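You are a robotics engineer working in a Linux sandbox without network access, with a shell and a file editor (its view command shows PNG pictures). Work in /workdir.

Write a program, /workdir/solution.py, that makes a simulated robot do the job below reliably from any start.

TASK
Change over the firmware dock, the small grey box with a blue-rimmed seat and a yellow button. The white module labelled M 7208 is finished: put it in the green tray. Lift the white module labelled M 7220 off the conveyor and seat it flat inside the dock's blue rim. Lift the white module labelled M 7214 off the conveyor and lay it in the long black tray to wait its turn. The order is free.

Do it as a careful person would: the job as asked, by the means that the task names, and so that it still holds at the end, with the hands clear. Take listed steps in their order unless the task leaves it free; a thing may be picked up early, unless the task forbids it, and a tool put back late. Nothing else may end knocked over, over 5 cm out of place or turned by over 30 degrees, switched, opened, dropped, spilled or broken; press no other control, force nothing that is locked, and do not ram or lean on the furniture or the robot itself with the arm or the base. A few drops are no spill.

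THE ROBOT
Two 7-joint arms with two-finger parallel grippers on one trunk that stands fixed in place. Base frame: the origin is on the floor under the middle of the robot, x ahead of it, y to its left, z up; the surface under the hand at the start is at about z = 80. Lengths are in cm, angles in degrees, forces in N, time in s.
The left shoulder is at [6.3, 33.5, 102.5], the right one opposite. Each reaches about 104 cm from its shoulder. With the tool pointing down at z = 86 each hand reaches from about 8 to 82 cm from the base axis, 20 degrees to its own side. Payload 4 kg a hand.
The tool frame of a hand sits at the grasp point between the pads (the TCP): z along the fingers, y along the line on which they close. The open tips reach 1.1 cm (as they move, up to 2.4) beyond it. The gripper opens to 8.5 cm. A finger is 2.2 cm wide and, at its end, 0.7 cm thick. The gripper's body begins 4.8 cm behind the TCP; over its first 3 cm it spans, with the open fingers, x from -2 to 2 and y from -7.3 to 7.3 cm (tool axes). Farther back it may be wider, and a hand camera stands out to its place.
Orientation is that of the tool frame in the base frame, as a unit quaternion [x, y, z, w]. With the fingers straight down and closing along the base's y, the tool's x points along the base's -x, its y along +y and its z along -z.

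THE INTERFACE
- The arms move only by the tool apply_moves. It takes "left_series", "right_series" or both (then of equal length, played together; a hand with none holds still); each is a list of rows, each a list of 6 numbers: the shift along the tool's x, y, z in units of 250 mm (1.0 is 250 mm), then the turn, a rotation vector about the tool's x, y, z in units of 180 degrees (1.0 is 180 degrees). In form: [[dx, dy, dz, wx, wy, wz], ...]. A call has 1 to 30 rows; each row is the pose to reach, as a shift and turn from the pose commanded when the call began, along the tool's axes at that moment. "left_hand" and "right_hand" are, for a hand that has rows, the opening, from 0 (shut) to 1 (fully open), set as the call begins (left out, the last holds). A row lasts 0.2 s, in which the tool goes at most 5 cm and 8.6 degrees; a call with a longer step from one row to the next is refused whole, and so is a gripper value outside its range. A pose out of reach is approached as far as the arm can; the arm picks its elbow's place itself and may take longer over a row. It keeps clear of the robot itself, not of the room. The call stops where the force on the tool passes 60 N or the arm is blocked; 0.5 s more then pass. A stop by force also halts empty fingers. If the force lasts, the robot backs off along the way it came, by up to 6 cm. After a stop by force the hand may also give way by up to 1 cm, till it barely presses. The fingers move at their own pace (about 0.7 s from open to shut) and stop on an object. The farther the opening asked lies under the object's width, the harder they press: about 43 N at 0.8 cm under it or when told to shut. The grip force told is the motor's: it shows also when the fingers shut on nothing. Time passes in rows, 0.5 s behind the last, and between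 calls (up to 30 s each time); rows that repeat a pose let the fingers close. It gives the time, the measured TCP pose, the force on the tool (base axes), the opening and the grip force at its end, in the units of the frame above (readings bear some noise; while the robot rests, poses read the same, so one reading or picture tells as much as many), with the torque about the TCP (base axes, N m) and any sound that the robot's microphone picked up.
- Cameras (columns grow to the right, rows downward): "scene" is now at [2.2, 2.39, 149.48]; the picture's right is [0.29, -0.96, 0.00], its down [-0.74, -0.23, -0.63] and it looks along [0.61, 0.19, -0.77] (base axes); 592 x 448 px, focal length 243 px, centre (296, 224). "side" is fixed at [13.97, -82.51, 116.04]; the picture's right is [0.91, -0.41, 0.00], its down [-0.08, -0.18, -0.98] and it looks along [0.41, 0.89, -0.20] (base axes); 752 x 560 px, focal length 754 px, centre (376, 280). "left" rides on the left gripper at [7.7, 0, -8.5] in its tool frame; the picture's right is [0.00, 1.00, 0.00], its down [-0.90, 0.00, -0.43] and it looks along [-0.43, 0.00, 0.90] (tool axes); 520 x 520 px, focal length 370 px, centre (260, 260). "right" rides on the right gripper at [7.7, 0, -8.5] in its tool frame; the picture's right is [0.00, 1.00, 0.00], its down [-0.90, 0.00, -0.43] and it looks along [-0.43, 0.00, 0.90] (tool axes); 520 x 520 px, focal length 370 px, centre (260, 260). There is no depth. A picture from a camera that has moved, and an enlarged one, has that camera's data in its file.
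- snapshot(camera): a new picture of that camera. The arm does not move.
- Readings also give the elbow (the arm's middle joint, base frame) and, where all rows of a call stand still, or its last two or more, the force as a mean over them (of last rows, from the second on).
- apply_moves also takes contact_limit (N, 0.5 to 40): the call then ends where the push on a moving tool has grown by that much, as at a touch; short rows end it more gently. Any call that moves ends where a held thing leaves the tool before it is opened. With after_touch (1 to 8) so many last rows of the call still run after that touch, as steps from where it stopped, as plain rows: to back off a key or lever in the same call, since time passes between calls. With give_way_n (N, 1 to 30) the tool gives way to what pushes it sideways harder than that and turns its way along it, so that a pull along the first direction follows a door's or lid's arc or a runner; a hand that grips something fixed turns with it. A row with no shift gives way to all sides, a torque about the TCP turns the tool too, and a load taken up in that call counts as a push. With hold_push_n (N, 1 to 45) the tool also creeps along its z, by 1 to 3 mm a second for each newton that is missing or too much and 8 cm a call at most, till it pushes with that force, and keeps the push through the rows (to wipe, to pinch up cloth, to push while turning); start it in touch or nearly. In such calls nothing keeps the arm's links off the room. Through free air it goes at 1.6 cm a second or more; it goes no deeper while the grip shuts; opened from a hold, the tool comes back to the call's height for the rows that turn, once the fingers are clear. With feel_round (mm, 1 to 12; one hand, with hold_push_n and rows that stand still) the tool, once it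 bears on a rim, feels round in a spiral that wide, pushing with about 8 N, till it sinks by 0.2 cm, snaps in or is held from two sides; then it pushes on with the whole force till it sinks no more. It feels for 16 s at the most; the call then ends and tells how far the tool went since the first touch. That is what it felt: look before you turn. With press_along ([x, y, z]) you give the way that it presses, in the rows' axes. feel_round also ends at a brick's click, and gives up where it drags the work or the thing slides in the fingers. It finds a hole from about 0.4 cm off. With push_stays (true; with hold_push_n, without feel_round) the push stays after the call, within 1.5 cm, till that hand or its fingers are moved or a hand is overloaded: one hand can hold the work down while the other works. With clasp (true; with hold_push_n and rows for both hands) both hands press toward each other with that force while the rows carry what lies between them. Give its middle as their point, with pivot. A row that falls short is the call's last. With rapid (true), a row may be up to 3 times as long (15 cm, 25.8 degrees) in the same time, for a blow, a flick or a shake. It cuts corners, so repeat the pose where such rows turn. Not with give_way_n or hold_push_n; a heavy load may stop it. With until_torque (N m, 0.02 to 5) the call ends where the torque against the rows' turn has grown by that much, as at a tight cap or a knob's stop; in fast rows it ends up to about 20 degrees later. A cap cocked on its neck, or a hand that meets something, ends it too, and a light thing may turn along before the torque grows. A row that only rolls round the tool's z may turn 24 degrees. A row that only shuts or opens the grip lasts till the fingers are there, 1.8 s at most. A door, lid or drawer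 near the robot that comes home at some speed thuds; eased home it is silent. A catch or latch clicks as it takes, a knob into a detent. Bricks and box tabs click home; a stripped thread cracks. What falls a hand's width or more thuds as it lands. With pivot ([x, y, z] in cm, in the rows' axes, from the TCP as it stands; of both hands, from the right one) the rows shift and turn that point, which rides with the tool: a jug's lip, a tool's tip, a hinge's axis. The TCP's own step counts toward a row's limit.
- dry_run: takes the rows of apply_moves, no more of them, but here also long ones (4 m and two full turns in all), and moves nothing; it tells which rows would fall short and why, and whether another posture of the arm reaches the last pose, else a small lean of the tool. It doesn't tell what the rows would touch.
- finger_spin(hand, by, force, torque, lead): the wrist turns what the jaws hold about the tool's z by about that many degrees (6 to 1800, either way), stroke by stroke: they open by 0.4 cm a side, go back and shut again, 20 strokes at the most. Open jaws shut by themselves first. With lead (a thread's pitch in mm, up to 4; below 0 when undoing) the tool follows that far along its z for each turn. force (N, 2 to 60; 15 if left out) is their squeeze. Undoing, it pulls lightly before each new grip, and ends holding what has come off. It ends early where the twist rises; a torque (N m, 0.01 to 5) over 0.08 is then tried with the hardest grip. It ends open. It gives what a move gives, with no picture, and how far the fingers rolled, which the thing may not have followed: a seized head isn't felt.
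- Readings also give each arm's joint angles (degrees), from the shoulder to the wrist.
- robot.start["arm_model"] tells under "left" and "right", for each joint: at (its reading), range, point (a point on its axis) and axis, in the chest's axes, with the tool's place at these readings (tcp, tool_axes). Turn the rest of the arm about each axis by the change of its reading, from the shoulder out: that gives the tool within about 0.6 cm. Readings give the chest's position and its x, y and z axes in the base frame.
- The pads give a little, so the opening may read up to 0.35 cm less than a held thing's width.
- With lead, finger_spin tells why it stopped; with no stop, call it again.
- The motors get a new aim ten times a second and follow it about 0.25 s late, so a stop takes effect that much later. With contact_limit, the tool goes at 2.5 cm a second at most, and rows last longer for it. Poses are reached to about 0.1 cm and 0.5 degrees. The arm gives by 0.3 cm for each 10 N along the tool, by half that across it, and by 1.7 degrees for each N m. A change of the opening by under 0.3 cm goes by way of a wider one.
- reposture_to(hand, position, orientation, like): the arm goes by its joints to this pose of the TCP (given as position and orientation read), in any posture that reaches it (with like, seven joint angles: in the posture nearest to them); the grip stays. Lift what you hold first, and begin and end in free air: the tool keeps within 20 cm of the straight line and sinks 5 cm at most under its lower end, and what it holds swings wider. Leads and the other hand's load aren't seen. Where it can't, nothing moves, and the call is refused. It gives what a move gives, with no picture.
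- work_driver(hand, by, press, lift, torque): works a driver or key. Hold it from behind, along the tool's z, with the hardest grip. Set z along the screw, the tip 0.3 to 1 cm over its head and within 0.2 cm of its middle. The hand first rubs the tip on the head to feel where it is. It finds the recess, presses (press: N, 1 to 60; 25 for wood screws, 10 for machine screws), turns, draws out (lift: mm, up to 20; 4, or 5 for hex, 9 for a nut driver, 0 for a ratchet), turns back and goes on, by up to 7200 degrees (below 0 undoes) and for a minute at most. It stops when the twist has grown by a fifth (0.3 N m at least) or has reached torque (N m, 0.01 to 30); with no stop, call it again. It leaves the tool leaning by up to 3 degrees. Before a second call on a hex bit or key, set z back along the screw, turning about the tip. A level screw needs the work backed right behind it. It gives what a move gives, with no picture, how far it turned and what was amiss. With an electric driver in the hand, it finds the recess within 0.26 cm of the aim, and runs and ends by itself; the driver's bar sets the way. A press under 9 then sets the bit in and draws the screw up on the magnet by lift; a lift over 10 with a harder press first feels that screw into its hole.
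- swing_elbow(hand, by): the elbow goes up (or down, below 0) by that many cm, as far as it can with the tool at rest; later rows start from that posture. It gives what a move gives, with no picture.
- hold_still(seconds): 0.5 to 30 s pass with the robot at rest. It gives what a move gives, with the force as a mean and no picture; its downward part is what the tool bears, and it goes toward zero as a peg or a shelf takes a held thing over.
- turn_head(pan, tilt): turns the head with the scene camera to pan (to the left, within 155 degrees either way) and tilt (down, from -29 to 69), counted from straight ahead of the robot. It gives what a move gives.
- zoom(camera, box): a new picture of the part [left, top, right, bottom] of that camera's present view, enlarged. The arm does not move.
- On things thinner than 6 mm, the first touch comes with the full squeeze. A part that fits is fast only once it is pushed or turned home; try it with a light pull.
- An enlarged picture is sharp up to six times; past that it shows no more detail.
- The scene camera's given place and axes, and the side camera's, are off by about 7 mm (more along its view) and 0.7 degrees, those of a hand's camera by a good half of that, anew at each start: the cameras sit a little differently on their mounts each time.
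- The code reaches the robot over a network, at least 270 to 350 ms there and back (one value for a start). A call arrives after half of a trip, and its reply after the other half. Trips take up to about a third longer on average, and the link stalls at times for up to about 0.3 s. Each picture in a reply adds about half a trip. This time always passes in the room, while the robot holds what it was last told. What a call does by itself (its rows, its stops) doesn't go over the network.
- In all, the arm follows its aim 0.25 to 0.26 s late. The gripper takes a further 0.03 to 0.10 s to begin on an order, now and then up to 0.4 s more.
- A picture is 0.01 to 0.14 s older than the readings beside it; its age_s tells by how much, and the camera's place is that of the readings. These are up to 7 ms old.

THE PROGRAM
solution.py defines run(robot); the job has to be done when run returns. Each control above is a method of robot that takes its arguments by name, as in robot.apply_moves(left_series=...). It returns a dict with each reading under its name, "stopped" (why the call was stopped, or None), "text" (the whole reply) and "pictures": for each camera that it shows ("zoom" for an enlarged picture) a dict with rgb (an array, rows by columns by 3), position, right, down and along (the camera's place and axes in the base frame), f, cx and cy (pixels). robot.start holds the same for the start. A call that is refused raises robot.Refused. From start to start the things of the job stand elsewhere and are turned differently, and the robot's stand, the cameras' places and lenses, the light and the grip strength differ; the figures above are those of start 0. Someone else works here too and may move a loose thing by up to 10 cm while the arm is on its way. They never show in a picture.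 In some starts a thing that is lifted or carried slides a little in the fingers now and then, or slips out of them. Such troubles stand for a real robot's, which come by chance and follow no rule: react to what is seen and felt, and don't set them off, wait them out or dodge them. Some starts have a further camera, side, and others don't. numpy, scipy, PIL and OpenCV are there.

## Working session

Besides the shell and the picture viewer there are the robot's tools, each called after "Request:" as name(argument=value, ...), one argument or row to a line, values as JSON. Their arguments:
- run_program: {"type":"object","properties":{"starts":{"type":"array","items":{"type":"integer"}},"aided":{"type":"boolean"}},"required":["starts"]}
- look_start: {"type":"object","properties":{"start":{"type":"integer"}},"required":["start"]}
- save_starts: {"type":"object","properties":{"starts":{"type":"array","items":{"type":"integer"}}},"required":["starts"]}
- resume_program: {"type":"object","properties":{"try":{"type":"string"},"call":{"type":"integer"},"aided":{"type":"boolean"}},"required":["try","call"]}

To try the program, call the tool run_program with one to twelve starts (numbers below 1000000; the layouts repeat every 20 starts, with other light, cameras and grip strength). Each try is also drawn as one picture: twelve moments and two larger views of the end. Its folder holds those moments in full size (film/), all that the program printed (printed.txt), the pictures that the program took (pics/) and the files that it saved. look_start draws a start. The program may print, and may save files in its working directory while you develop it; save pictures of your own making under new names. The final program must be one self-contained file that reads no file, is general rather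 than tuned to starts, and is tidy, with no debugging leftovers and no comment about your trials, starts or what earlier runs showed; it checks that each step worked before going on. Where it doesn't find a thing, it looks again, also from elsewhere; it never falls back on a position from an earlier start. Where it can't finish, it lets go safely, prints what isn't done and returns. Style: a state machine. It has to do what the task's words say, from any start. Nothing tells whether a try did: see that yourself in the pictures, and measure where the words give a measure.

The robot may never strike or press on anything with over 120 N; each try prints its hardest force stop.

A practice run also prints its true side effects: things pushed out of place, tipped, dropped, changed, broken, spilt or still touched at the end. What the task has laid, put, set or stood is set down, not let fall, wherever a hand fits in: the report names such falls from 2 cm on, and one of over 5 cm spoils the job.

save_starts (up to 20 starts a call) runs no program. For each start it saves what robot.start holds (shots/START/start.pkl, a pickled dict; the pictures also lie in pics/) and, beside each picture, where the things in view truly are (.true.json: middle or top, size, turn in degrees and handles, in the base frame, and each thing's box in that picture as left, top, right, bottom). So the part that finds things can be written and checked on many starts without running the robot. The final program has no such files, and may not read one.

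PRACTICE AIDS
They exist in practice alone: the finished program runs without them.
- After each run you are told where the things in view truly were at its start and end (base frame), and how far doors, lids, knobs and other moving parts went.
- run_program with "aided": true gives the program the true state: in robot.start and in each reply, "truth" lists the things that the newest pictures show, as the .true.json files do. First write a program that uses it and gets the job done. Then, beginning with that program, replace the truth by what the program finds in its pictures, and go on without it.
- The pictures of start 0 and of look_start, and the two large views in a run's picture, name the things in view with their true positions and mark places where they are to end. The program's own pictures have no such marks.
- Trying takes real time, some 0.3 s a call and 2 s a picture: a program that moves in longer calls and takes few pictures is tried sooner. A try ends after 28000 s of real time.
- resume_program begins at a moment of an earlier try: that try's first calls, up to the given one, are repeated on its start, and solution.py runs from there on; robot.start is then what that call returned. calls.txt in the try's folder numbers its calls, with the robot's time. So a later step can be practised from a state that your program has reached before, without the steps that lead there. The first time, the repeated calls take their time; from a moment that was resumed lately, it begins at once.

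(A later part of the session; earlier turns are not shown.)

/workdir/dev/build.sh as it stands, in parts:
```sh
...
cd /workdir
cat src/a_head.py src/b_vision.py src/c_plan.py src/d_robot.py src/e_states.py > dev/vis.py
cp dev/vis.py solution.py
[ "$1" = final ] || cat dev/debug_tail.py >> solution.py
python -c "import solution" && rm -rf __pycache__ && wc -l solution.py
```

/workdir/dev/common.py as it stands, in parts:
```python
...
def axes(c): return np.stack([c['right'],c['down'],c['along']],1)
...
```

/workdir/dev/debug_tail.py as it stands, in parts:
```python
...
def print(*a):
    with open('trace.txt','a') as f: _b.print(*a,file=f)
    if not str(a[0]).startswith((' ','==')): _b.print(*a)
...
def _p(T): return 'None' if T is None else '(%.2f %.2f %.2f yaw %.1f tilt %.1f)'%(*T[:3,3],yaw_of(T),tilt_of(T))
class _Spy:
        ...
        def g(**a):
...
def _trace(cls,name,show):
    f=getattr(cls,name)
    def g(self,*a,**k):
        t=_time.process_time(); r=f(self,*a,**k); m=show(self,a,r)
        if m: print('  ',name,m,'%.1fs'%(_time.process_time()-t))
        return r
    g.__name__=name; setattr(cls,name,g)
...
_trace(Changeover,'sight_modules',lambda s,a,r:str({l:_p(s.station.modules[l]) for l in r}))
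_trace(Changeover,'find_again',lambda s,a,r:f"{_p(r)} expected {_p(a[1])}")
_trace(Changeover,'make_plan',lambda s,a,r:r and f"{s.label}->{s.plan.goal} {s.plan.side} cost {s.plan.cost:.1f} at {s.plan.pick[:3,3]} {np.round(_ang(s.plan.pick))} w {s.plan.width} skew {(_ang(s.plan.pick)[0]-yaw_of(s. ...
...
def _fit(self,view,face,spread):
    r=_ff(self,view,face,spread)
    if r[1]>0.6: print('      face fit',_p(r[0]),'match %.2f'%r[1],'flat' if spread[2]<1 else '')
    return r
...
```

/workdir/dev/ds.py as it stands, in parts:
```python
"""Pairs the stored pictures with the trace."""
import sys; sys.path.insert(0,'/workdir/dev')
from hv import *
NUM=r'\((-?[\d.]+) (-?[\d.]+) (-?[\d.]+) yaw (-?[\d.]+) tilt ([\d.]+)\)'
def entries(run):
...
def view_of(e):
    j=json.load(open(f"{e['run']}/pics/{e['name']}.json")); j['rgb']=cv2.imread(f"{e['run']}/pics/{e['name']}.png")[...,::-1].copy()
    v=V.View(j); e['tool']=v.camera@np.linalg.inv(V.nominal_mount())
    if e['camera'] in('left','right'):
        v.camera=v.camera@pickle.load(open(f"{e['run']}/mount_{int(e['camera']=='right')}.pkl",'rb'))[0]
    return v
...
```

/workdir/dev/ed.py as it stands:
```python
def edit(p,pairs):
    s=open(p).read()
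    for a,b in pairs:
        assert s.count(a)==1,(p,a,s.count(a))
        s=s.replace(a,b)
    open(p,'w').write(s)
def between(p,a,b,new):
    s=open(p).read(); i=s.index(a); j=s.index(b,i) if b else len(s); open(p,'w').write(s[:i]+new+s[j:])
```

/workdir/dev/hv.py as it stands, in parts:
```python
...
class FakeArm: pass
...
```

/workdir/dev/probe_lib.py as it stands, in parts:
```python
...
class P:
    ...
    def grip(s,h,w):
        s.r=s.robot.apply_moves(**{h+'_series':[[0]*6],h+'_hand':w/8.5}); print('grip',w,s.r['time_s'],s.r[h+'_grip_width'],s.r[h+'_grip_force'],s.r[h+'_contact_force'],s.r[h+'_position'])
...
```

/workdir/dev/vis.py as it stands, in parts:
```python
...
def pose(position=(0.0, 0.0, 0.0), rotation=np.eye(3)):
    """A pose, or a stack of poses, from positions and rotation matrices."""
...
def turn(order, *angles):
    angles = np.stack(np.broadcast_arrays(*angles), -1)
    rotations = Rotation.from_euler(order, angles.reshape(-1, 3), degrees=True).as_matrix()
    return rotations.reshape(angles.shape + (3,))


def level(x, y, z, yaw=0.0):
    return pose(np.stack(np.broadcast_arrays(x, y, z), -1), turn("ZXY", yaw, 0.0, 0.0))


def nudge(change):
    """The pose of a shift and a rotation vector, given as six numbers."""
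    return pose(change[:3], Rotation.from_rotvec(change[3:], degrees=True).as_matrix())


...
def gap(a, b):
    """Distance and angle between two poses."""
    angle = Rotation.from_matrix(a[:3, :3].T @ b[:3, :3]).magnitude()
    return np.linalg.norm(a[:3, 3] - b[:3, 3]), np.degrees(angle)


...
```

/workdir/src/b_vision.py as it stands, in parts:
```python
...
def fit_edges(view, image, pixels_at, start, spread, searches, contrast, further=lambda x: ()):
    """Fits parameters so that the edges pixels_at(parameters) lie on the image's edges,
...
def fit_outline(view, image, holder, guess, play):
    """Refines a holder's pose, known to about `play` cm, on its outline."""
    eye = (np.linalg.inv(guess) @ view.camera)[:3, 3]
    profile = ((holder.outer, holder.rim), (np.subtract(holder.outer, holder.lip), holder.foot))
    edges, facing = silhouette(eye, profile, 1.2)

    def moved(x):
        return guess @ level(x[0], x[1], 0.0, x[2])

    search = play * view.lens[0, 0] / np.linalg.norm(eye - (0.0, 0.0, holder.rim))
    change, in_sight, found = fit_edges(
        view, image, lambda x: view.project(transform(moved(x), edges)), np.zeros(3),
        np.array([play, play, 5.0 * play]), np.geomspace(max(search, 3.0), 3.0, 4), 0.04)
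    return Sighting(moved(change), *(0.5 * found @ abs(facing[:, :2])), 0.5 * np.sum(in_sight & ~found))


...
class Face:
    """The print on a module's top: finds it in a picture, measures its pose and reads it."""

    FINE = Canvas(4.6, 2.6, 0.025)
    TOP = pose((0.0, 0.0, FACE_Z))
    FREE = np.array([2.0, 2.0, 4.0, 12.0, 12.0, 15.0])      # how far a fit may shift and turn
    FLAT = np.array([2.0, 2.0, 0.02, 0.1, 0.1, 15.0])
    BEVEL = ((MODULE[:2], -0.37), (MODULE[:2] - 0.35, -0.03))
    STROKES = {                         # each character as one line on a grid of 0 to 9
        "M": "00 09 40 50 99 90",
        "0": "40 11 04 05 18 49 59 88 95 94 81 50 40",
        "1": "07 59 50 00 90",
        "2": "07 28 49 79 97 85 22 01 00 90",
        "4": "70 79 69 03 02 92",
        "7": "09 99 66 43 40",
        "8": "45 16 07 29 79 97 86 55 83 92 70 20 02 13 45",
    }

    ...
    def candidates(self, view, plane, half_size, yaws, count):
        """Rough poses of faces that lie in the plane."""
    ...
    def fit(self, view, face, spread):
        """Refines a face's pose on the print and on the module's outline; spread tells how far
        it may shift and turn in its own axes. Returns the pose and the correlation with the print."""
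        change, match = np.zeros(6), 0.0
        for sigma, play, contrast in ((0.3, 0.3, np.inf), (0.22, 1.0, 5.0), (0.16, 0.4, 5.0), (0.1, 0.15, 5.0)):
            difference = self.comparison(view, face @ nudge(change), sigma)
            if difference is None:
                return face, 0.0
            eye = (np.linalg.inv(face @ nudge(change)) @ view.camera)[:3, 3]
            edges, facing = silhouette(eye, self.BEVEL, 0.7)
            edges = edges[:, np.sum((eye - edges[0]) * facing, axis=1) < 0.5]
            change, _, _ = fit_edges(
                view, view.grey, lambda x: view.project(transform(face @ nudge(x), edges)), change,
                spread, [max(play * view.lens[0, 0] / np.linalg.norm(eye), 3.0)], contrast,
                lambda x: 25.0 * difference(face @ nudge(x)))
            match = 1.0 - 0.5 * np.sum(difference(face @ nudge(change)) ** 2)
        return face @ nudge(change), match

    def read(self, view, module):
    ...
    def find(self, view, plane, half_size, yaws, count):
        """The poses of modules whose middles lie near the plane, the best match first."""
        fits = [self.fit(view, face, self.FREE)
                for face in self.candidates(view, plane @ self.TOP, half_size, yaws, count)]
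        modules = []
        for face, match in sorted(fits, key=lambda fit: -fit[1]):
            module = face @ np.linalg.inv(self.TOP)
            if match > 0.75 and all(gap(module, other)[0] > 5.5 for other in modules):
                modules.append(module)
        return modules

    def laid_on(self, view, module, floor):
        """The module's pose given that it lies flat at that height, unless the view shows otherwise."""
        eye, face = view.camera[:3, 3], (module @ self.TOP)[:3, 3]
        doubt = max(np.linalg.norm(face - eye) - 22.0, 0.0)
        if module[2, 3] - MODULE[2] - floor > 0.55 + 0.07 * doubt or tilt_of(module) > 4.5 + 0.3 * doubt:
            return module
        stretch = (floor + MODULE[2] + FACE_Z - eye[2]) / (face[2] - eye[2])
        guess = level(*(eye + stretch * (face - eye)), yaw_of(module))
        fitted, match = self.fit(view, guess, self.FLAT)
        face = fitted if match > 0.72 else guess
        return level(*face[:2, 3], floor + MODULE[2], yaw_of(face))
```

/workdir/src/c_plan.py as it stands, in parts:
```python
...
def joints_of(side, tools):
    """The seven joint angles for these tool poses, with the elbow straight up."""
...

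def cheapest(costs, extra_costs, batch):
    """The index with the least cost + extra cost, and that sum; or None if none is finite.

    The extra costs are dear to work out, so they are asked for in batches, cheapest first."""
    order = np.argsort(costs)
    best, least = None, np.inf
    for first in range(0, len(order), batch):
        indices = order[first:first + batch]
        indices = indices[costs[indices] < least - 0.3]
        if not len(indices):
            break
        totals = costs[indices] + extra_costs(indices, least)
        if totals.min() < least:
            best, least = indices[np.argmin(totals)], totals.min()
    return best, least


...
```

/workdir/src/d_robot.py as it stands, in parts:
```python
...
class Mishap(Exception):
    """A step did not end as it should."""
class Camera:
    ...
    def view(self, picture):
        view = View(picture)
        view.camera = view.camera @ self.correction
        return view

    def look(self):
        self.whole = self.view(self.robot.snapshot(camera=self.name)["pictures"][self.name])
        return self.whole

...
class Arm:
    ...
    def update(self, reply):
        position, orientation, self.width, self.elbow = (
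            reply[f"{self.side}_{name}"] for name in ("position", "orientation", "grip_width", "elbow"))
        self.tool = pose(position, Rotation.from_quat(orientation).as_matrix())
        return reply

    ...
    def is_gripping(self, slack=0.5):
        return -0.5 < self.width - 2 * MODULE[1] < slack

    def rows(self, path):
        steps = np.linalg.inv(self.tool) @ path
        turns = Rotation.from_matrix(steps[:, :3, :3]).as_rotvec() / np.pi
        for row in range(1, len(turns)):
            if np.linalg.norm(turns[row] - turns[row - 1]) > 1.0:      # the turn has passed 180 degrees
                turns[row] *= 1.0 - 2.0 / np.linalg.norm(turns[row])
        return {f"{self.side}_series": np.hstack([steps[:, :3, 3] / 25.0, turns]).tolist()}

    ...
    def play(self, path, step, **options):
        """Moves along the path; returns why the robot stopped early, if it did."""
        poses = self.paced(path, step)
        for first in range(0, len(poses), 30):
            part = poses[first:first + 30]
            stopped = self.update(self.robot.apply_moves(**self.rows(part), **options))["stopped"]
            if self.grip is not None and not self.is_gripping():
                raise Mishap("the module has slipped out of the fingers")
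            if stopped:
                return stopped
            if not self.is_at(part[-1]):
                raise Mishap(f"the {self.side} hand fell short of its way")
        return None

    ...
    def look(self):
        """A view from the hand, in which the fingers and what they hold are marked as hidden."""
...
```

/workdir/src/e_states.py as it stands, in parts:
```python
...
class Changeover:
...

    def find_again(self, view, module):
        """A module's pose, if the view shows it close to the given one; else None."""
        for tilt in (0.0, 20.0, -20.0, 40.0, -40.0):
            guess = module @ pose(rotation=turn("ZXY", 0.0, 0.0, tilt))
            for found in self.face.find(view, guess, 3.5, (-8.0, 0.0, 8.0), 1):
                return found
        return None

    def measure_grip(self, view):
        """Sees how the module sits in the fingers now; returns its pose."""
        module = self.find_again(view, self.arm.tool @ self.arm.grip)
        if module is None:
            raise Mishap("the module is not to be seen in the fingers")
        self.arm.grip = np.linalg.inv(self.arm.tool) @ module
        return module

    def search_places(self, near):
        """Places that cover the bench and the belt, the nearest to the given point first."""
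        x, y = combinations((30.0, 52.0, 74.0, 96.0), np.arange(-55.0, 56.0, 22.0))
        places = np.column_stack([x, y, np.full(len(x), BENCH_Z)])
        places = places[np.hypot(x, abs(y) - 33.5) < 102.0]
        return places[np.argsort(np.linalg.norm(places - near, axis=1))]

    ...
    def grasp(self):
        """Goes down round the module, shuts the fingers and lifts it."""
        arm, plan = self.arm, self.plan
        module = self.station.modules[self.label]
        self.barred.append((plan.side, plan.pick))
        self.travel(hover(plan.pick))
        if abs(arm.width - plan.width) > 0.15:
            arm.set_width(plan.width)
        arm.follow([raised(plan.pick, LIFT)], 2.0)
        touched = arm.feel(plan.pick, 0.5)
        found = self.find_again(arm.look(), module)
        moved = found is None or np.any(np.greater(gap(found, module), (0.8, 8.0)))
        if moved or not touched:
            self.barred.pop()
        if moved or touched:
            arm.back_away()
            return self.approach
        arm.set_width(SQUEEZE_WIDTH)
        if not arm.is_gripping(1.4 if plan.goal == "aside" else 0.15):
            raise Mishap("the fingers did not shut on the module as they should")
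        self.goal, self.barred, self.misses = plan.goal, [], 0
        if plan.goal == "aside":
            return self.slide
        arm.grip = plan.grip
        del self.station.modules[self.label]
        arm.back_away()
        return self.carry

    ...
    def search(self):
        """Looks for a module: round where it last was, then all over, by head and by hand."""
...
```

```bash
cd /workdir; cat > /tmp/e7.py <<'EOF'
import sys; sys.path.insert(0,'/workdir/dev')
from ed import *
P='src/b_vision.py'
edit(P,[('''    FLAT = np.array([2.0, 2.0, 0.02, 0.1, 0.1, 15.0])
''','''    FLAT = np.array([2.0, 2.0, 0.02, 0.1, 0.1, 15.0])
    HELD = np.array([2.0, 0.3, 2.0, 2.0, 12.0, 2.0])
    FAIR, GOOD = 0.68, 0.88             # scores of a fit
'''),
('''        it may shift and turn in its own axes. Returns the pose and the correlation with the print."""
        change, match = np.zeros(6), 0.0
''','''        it may shift and turn in its own axes. Returns the pose and a score of up to 1."""
        change = np.zeros(6)
'''),
('''            change, _, _ = fit_edges(
                view, view.grey''','''            change, in_sight, found = fit_edges(
                view, view.grey'''),
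('''            match = 1.0 - 0.5 * np.sum(difference(face @ nudge(change)) ** 2)
        return face @ nudge(change), match
''','''        correlation = 1.0 - 0.5 * np.sum(difference(face @ nudge(change)) ** 2)
        return face @ nudge(change), correlation - 0.3 * (1.0 - found.sum() / max(in_sight.sum(), 1))
'''),
('''        for face, match in sorted(fits, key=lambda fit: -fit[1]):
            module = face @ np.linalg.inv(self.TOP)
            if match > 0.75 and all(gap(module, other)[0] > 5.5 for other in modules):
                modules.append(module)
        return modules
''','''        for face, score in sorted(fits, key=lambda fit: -fit[1]):
            module = face @ np.linalg.inv(self.TOP)
            if score > self.FAIR and all(gap(module, other)[0] > 5.5 for other in modules):
                modules.append(module)
        return modules

    def find_again(self, view, module, spread):
        """The pose of a module that is expected about there; None if it is not to be seen."""
        best = self.fit(view, module @ self.TOP, spread)
        for tilt in (0.0, 20.0, -20.0, 40.0, -40.0):
            if best[1] > self.GOOD:
                break
            plane = module @ pose(rotation=turn("ZXY", 0.0, 0.0, tilt)) @ self.TOP
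            for face in self.candidates(view, plane, 3.5, (-8.0, 0.0, 8.0), 1):
                best = max(best, self.fit(view, face, spread), key=lambda fit: fit[1] - 0.02 * (fit is not best))
        return best[0] @ np.linalg.inv(self.TOP) if best[1] > self.FAIR else None
'''),
('''        fitted, match = self.fit(view, guess, self.FLAT)
        face = fitted if match > 0.72 else guess
''','''        fitted, score = self.fit(view, guess, self.FLAT)
        face = fitted if score > self.FAIR else guess
''')])
edit(P,[('''                best = max(best, self.fit(view, face, spread), key=lambda fit: fit[1] - 0.02 * (fit is not best))
''','''                other = self.fit(view, face, spread)
                best = other if other[1] > best[1] + 0.02 else best
''')])
P='src/c_plan.py'
edit(P,[('''def cheapest(''','''def squared(grip):
    """The nearest pose in the tool's frame in which a module's long sides lie flat on the pads."""
    along = grip[:3, 0] * (1.0, 0.0, 1.0) / np.hypot(grip[0, 0], grip[2, 0])
    across = (0.0, np.sign(grip[1, 1]), 0.0)
    return pose(grip[:3, 3] * (1.0, 0.0, 1.0), np.column_stack([along, across, np.cross(along, across)]))


def cheapest(''')])
P='src/e_states.py'
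between(P,'    def find_again(self, view, module):','    def search_places(','''    def measure_grip(self, view):
        """Sees whether the module has slid in the fingers; returns its pose."""
        arm = self.arm
        module = self.face.find_again(view, arm.tool @ arm.grip, Face.HELD)
        if module is not None:
            arm.grip = squared(np.linalg.inv(arm.tool) @ module)
        else:
            arm.update(self.robot.hold_still(seconds=1.0))
            arm.check_hold()
        return arm.tool @ arm.grip

''')
edit(P,[('self.find_again(arm.look(), module)','self.face.find_again(arm.look(), module, Face.FREE)')])
P='src/d_robot.py'
edit(P,[('''            if self.grip is not None and not self.is_gripping():
                raise Mishap("the module has slipped out of the fingers")
''','''            self.check_hold()
'''),('''    def rows(self, path):''','''    def check_hold(self):
        if self.grip is not None and not self.is_gripping():
            raise Mishap("the module has slipped out of the fingers")

    def is_cramped(self):
        """Whether the wrist is nearer to the end of its turn than it need be."""
        easiest = abs(joints_of(self.side, self.tool)[[4, 6]])
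        return np.any(np.abs(self.joints)[[4, 6]] > np.maximum(easiest + 8.0, 155.0))

    def rows(self, path):'''),
('''        position, orientation, self.width, self.elbow = (
            reply[f"{self.side}_{name}"] for name in ("position", "orientation", "grip_width", "elbow"))
''','''        position, orientation, self.width, self.elbow, self.joints = (
            reply[f"{self.side}_{name}"]
            for name in ("position", "orientation", "grip_width", "elbow", "joint angles"))
''')])
edit('dev/debug_tail.py',[("_trace(Changeover,'find_again',lambda s,a,r:f\"{_p(r)} expected {_p(a[1])}\")","_trace(Face,'find_again',lambda s,a,r:f\"{_p(r)} expected {_p(a[1])}\")"),("if r[1]>0.6:","if r[1]>0.55:")])
EOF
python /tmp/e7.py; dev/build.sh; cat > dev/t_held.py <<'EOF'
import sys; sys.path.insert(0,'/workdir/dev')
from ds import *
F=V.Face(); rng=np.random.default_rng(0); part=int(sys.argv[1])
def pitch(g): return np.degrees(np.arctan2(g[0,2],-g[2,2]))
def desc(g): return np.array([g[0,3],g[2,3],pitch(g)])
allE=[]
for run in sorted(glob.glob('runs/00[67]_*'))[part::2]:
    ref=None; last=None; n=0
    for e in entries(run):
        ex=[re.search('find_again .*expected '+NUM,l) for l in e['lines']]; ex=[m for m in ex if m]
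        if e['state'][0]=='grasp': ref=None; n=0
        if not ex or e['width'] is None or e['width']>6.3 or e['state'][0]=='grasp': continue
        n+=1
        if n>7: continue
        v=view_of(e); arm=V.Arm.__new__(V.Arm); arm.tool,arm.width=e['tool'],e['width']; arm.camera=FakeArm(); arm.camera.look=lambda:v; arm.look()
        x,y,z,yaw,tilt=map(float,ex[0].groups())
        if ref is None:
            if tilt>3: continue
            ref=V.squared(np.linalg.inv(e['tool'])@V.level(x,y,z,yaw))
        res=[]
        for k in range(2):
            prior=ref@V.nudge(np.array([rng.uniform(-1,1),0,rng.uniform(-.6,.6),0,rng.uniform(-15,15),0])*k)
            m=F.find_again(v,e['tool']@prior,F.HELD)
            d=np.full(3,99.) if m is None else desc(V.squared(np.linalg.inv(e['tool'])@m))-desc(ref)
            res.append(d); allE.append(np.r_[k,d])
        if abs(np.array(res)/(0.35,0.35,3.5)).max()>1: print(run[5:],e['name'],desc(ref),*res,flush=True)
A=np.array(allE)
for k in(0,1): print(k,(A[:,0]==k).sum(),np.percentile(abs(A[A[:,0]==k,1:]),[50,90,98],axis=0).T.tolist().__repr__()[:0],np.percentile(abs(A[A[:,0]==k,1:]),[50,90,98],axis=0).ravel())
EOF
python dev/t_held.py 0 > /tmp/p1.txt 2>&1 & python dev/t_held.py 1 > /tmp/p2.txt 2>&1; wait; cat /tmp/p1.txt /tmp/p2.txt
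```

```text
1673 solution.py
006_start50 109_left [-0.07  1.7  34.79] [-0.39  0.6  -0.21] [-0.39  0.6  -0.18]
006_start50 114_left [-0.07  1.7  34.79] [-0.39  0.59  0.08] [-0.39  0.59  0.06]
006_start50 137_right [0.04 1.77 0.05] [-0.1   1.   -0.02] [-0.1   1.   -0.01]
006_start50 141_right [0.04 1.77 0.05] [-0.1   0.99  0.02] [-0.1   0.99  0.02]
006_start50 165_left [-0.23  1.89 52.13] [-1.07  0.91  3.4 ] [-1.07  0.91  3.42]
006_start50 169_left [-0.23  1.89 52.13] [-1.08  0.92  3.13] [-1.08  0.92  3.12]
006_start50 173_left [-0.23  1.89 52.13] [-1.27  1.07  2.96] [-1.27  1.08  2.93]
006_start52 035_right [-0.13  2.08 15.14] [-0.15  0.49 -0.63] [-0.15  0.49 -0.63]
006_start52 039_right [-0.13  2.08 15.14] [-0.15  0.49 -0.77] [-0.15  0.49 -0.77]
006_start52 044_right [-0.13  2.08 15.14] [-0.15  0.49 -0.6 ] [-0.15  0.49 -0.6 ]
006_start52 138_right [ 0.95  2.53 35.06] [-0.41  0.45  6.18] [-0.41  0.45  6.19]
006_start52 140_right [ 0.95  2.53 35.06] [-0.41  0.45  6.09] [-0.41  0.45  6.08]
006_start52 143_right [ 0.95  2.53 35.06] [-0.41  0.45  6.17] [-0.41  0.45  6.18]
006_start52 146_right [ 0.95  2.53 35.06] [-0.4   0.45  6.05] [-0.4   0.45  6.05]
007_start61 044_right [-0.03  1.79  0.03] [-0.1   0.5  -0.69] [-0.1   0.5  -0.68]
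007_start61 072_right [-0.71  2.3  51.97] [-0.95  0.71  7.13] [-0.95  0.72  7.11]
007_start61 076_right [-0.71  2.3  51.97] [-0.95  0.73  6.11] [-0.95  0.73  6.1 ]
007_start61 078_right [-0.71  2.3  51.97] [-0.93  0.71  6.55] [-0.93  0.71  6.58]
007_start61 082_right [-0.71  2.3  51.97] [-1.24  0.83 10.62] [-1.23  0.81 10.7 ]
007_start61 086_right [-0.71  2.3  51.97] [-1.2   0.95  7.23] [-1.2   0.94  7.28]
007_start61 114_left [ 0.31  3.17 44.95] [-0.17  0.07  3.96] [-0.17  0.07  3.96]
007_start61 117_left [ 0.31  3.17 44.95] [-0.18  0.09  3.73] [-0.18  0.09  3.75]
007_start61 121_left [ 0.31  3.17 44.95] [-0.17  0.07  3.93] [-0.17  0.07  3.95]
007_start61 123_left [ 0.31  3.17 44.95] [-0.17  0.07  3.88] [-0.17  0.07  3.87]
007_start61 128_left [ 0.31  3.17 44.95] [-0.17  0.07  3.94] [-0.17  0.07  3.96]
007_start76 036_right [-0.2   2.01 15.28] [-0.17  0.61 -2.18] [-0.17  0.61 -2.18]
007_start76 039_right [-0.2   2.01 15.28] [-0.27  0.98 -0.39] [-0.28  1.01 -0.73]
007_start76 045_right [-0.2   2.01 15.28] [-0.27  1.08 -2.15] [-0.27  1.08 -2.17]
007_start76 092_left [-0.01  1.8  35.2 ] [-0.34  0.59  1.65] [-0.34  0.59  1.66]
007_start76 097_left [-0.01  1.8  35.2 ] [-0.33  0.58  1.82] [-0.33  0.59  1.67]
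007_start76 118_right [-0.08  1.74  0.53] [99. 99. 99.] [-0.21  0.79 -3.36]
007_start76 122_right [-0.08  1.74  0.53] [-0.2   1.2  -4.39] [-0.2   1.2  -4.38]
007_start76 125_right [-0.08  1.74  0.53] [-0.19  1.2  -4.37] [-0.19  1.19 -4.37]
007_start76 127_right [-0.08  1.74  0.53] [-0.21  1.21 -4.39] [99. 99. 99.]
007_start76 129_right [-0.08  1.74  0.53] [-0.19  1.2  -4.39] [-0.2   1.2  -4.38]
007_start76 132_right [-0.08  1.74  0.53] [-0.22  1.21 -4.4 ] [-0.21  1.21 -4.39]
0 160  [0.11 0.13 0.46 0.33 0.72 3.94 1.18 1.2  7.03]
1 160  [0.11 0.13 0.49 0.33 0.72 3.95 1.18 1.2  7.02]
006_start60 101_left [-0.09  2.02 14.89] [-0.27  0.94  0.14] [-0.27  0.94  0.14]
006_start60 103_left [-0.09  2.02 14.89] [-0.26  0.93  0.03] [-0.26  0.93  0.02]
006_start60 108_left [-0.09  2.02 14.89] [-0.26  0.93  0.06] [-0.26  0.93  0.06]
007_start66 116_left [-0.13  1.76 35.01] [-0.53  0.77  1.2 ] [-0.53  0.76  1.21]
007_start66 119_left [-0.13  1.76 35.01] [-0.53  0.77  1.23] [-0.53  0.77  1.22]
007_start66 123_left [-0.13  1.76 35.01] [-0.52  0.76  1.18] [-0.52  0.76  1.19]
007_start66 127_left [-0.13  1.76 35.01] [-0.54  0.79  0.59] [-0.54  0.79  0.55]
007_start68 043_left [-0.41  2.2  34.74] [-0.47  0.76  2.95] [-0.47  0.76  2.95]
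007_start68 047_left [-0.41  2.2  34.74] [-0.47  0.77  2.88] [-0.47  0.77  2.88]
007_start68 052_left [-0.41  2.2  34.74] [-0.47  0.75  2.92] [-0.47  0.75  2.93]
007_start68 114_right [-0.36  2.25 35.17] [99. 99. 99.] [99. 99. 99.]
007_start77 042_left [-0.28  2.13 25.12] [-0.56  1.    2.56] [-0.56  1.    2.57]
007_start77 046_left [-0.28  2.13 25.12] [-0.56  1.    2.5 ] [-0.56  1.    2.52]
007_start77 051_left [-0.28  2.13 25.12] [-0.56  0.99  2.48] [-0.55  0.99  2.45]
007_start77 076_left [-0.75  2.28 51.93] [-0.39  0.44  1.85] [-0.4   0.44  1.78]
007_start77 081_left [-0.75  2.28 51.93] [-0.38  0.37  3.23] [-0.38  0.37  3.23]
0 128  [0.07 0.09 0.34 0.3  0.76 1.19 0.56 1.   2.93]
1 128  [0.07 0.09 0.36 0.3  0.76 1.21 0.56 1.   2.94]
```

```bash
cd /workdir; ls; wc -l src/*; cat dev/build.sh; cat src/a_head.py
```

```text
dev
pics
runs
shots
solution.py
src
start0
view
  169 src/a_head.py
  442 src/b_vision.py
  357 src/c_plan.py
  146 src/d_robot.py
  492 src/e_states.py
 1606 total
#!/bin/sh
cd /workdir
cat src/a_head.py src/b_vision.py src/c_plan.py src/d_robot.py src/e_states.py > dev/vis.py
cp dev/vis.py solution.py
[ "$1" = final ] || cat dev/debug_tail.py >> solution.py
python -c "import solution" && rm -rf __pycache__ && wc -l solution.py
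"""Change over the firmware dock.

M 7208 goes into the green tray, M 7220 into the dock's seat (bar code toward the end that
the rim's arrow marks) and M 7214 into the long black tray.

The head camera finds things roughly; the hand cameras, calibrated on their own fingers,
measure them and read the labels. A small planner picks the hand and the lean of each
grasp, and sets a module down on the bench for a new grip where one grip cannot do both
ends of the trip. The state machine is the class Changeover at the end of the file.

Lengths are in cm, angles in degrees; a pose is a 4 x 4 matrix in the base frame.
"""
import contextlib
import itertools
from collections import Counter, namedtuple

import cv2
import numpy as np
from scipy.ndimage import map_coordinates
from scipy.optimize import least_squares
from scipy.spatial.transform import Rotation

GOALS = {"7208": "green tray", "7220": "dock", "7214": "black tray"}
TRAYS = ("green tray", "black tray")

# Sizes of the things. A module's x runs from its label to its vents; the dock's x runs from
# the end marked for the bar code to the yellow button.
BENCH_Z = 80.0
BELT_Z = BENCH_Z + 10.0
MODULE = np.array([5.0, 3.1, 1.5])      # half sizes
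FACE_Z = 1.55                           # the print, over a module's middle
YELLOW_BUTTON = (9.0, -1.5)             # in the dock's frame

Holder = namedtuple("Holder", "inner outer lip floor rim foot")
HOLDERS = {                             # half sizes inside and outside, the rim's overhang, heights
    "dock": Holder((5.4, 3.5), (6.7, 4.8), 0.0, BENCH_Z + 2.5, BENCH_Z + 3.5, BENCH_Z + 2.5),
    "green tray": Holder((6.75, 7.0), (7.58, 7.83), 0.4, BENCH_Z + 0.4, BENCH_Z + 2.5, BENCH_Z),
    "black tray": Holder((14.0, 6.25), (14.83, 7.08), 0.4, BENCH_Z + 0.4, BENCH_Z + 2.2, BENCH_Z),
}

# The bench that the dock is bolted to, as boxes in the dock's frame:
# x from, x to, y from, y to, height over the bench.
BENCH_TOP = (-125.0, 60.0, -35.5, 36.0)
BENCH_MIDDLE = (40.0, -5.0)             # in the base frame: where both hands work at ease
BELT = (-51.0, -15.5, 7.5, 50.0)
FURNITURE = {
    "belt": (-53.5, -12.0, 6.5, 70.0, 10.0),
    "conveyor end": (-53.8, -11.7, 6.2, 8.0, 11.9),
    "belt stop": (-51.0, -15.5, 7.4, 10.5, 12.5),
    "left rail": (-53.8, -50.7, 6.5, 70.0, 11.6),
    "right rail": (-15.8, -11.7, 6.5, 70.0, 11.6),
    "tensioner": (-12.0, -9.7, 6.2, 15.0, 9.0),
    "sensor": (-15.8, -11.0, 16.0, 20.5, 14.6),
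    "reflector": (-53.5, -50.7, 15.0, 21.0, 15.2),
    "bridge": (-75.0, -5.0, 50.0, 80.0, 26.0),
    "panel": (-83.5, -56.0, -5.5, 14.0, 10.5),
    "panel display": (-73.5, -57.0, 9.0, 16.0, 12.5),
    "printer": (-70.0, -57.5, 17.0, 38.0, 13.5),
    "scale": (-104.0, -85.0, -6.0, 17.0, 3.0),
    "dock body": (-7.3, 11.3, -6.2, 6.8, 2.5),
    "dock buttons": (7.7, 10.3, -2.8, 3.8, 4.0),
    "board rack": (-6.0, 12.0, 11.0, 38.0, 12.0),
    "reject tray": (13.0, 29.0, -5.0, 19.0, 2.6),
    "test box": (29.5, 70.0, -1.5, 16.0, 9.0),
}
RAISED_FURNITURE = ("belt", "conveyor end", "belt stop", "left rail", "right rail", "tensioner",
                    "sensor", "reflector")  # a tray may reach in under these

# The arms and hands.
SHOULDERS = {"left": np.array([6.3, 33.5, 102.5]), "right": np.array([6.3, -33.5, 102.5])}
FINGERS_DOWN = np.diag([1.0, -1.0, -1.0])
OPEN_WIDTH, RELEASE_WIDTH, SQUEEZE_WIDTH = 8.5, 7.7, 5.0
LIFT = 3.5                              # the straight way up from a grasp, and down to one
WRIST_LENGTH = 30.95                    # wrist to TCP
UPPER_ARM, FOREARM = 42.1, 31.4
REACH = (29.0, 72.0)                    # usable shoulder-to-wrist distance
CAMERA_PLACE, CAMERA_TILT = (7.7, 0.0, -8.5), 25.53
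FINGER = (                              # boxes from a pad's tip, and the spacing of their points
    ((-1.1, 0.0, -1.4), (1.1, 0.7, 0.0), 0.8),
    ((-1.1, 0.0, -4.2), (1.1, 1.35, -1.6), 1.4),
    ((-1.8, 0.0, -6.0), (1.8, 2.4, -4.4), 2.0),
)
HAND_BODY = (                           # likewise, in the tool's frame
    ((-2.0, -7.4, -9.5), (2.0, 7.4, -4.8), 2.5),        # knuckles
    ((-5.4, -1.6, -11.8), (-3.5, 1.6, -8.1), 3.8),      # plug
    ((-3.5, -3.5, -15.0), (3.5, 3.5, -7.5), 3.8),       # body
    ((6.0, -1.8, -11.2), (10.8, 1.8, -7.7), 3.8),       # hand camera
    ((4.0, -4.6, -16.0), (10.9, 4.6, -13.3), 4.7),      # wrist camera
    ((-4.4, -4.4, -35.0), (4.4, 4.4, -15.0), 5.0),      # wrist
)

# The way of working.
SAFE_Z = BENCH_Z + 28.0                 # from here up a hand may swing freely
LOOK_Z = BENCH_Z + 13.0                 # the lowest that the TCP is when a hand looks round
ELBOW_Z = BENCH_Z + 42.0                # an elbow that has sunk under this is raised
TOUCH = 4.0                             # N
HEAD_POSES = ((0.0, 45.0), (-25.0, 52.0), (25.0, 52.0), (0.0, 62.0))
ALL_YAWS = np.arange(0.0, 360.0, 10.0)
AIM_SHIFTS = ((0.0, 0.0), (0.0, 0.0), (0.35, 0.0), (-0.35, 0.0), (0.0, 0.35), (0.0, -0.35))
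MOST_VISITS = 20                        # to one state, for one module


# ---------------------------------------------------------------------------- geometry

def wrap(angle):
    return (angle + 180.0) % 360.0 - 180.0


def pose(position=(0.0, 0.0, 0.0), rotation=np.eye(3)):
    """A pose, or a stack of poses, from positions and rotation matrices."""
    position = np.asarray(position, float)
    shape = np.broadcast_shapes(position.shape[:-1], rotation.shape[:-2])
    result = np.zeros(shape + (4, 4))
    result[..., :3, :3], result[..., :3, 3], result[..., 3, 3] = rotation, position, 1.0
    return result


def turn(order, *angles):
    angles = np.stack(np.broadcast_arrays(*angles), -1)
    rotations = Rotation.from_euler(order, angles.reshape(-1, 3), degrees=True).as_matrix()
    return rotations.reshape(angles.shape + (3,))


def level(x, y, z, yaw=0.0):
    return pose(np.stack(np.broadcast_arrays(x, y, z), -1), turn("ZXY", yaw, 0.0, 0.0))


def nudge(change):
    """The pose of a shift and a rotation vector, given as six numbers."""
    return pose(change[:3], Rotation.from_rotvec(change[3:], degrees=True).as_matrix())


def raised(poses, height):
    return pose((0.0, 0.0, height)) @ poses


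def transform(poses, points):
    return points @ np.swapaxes(poses[..., :3, :3], -1, -2) + poses[..., None, :3, 3]


def yaw_of(poses):
    return np.degrees(np.arctan2(poses[..., 1, 0], poses[..., 0, 0]))


def tilt_of(frame):
    return np.degrees(np.arccos(np.clip(frame[2, 2], -1.0, 1.0)))


def gap(a, b):
    """Distance and angle between two poses."""
    angle = Rotation.from_matrix(a[:3, :3].T @ b[:3, :3]).magnitude()
    return np.linalg.norm(a[:3, 3] - b[:3, 3]), np.degrees(angle)


def corners(low, high):
    return np.array(list(itertools.product(*zip(low, high))), float)


def lattice(low, high, spacing):
    """Points that fill a box, its faces included."""
    return np.column_stack(combinations(*(np.linspace(a, b, int(np.ceil((b - a) / spacing)) + 1)
                                          for a, b in zip(low, high))))


def combinations(*values):
    """Every combination of the values, as one array for each argument."""
    return [grid.ravel() for grid in np.meshgrid(*map(np.asarray, values), indexing="ij")]
```

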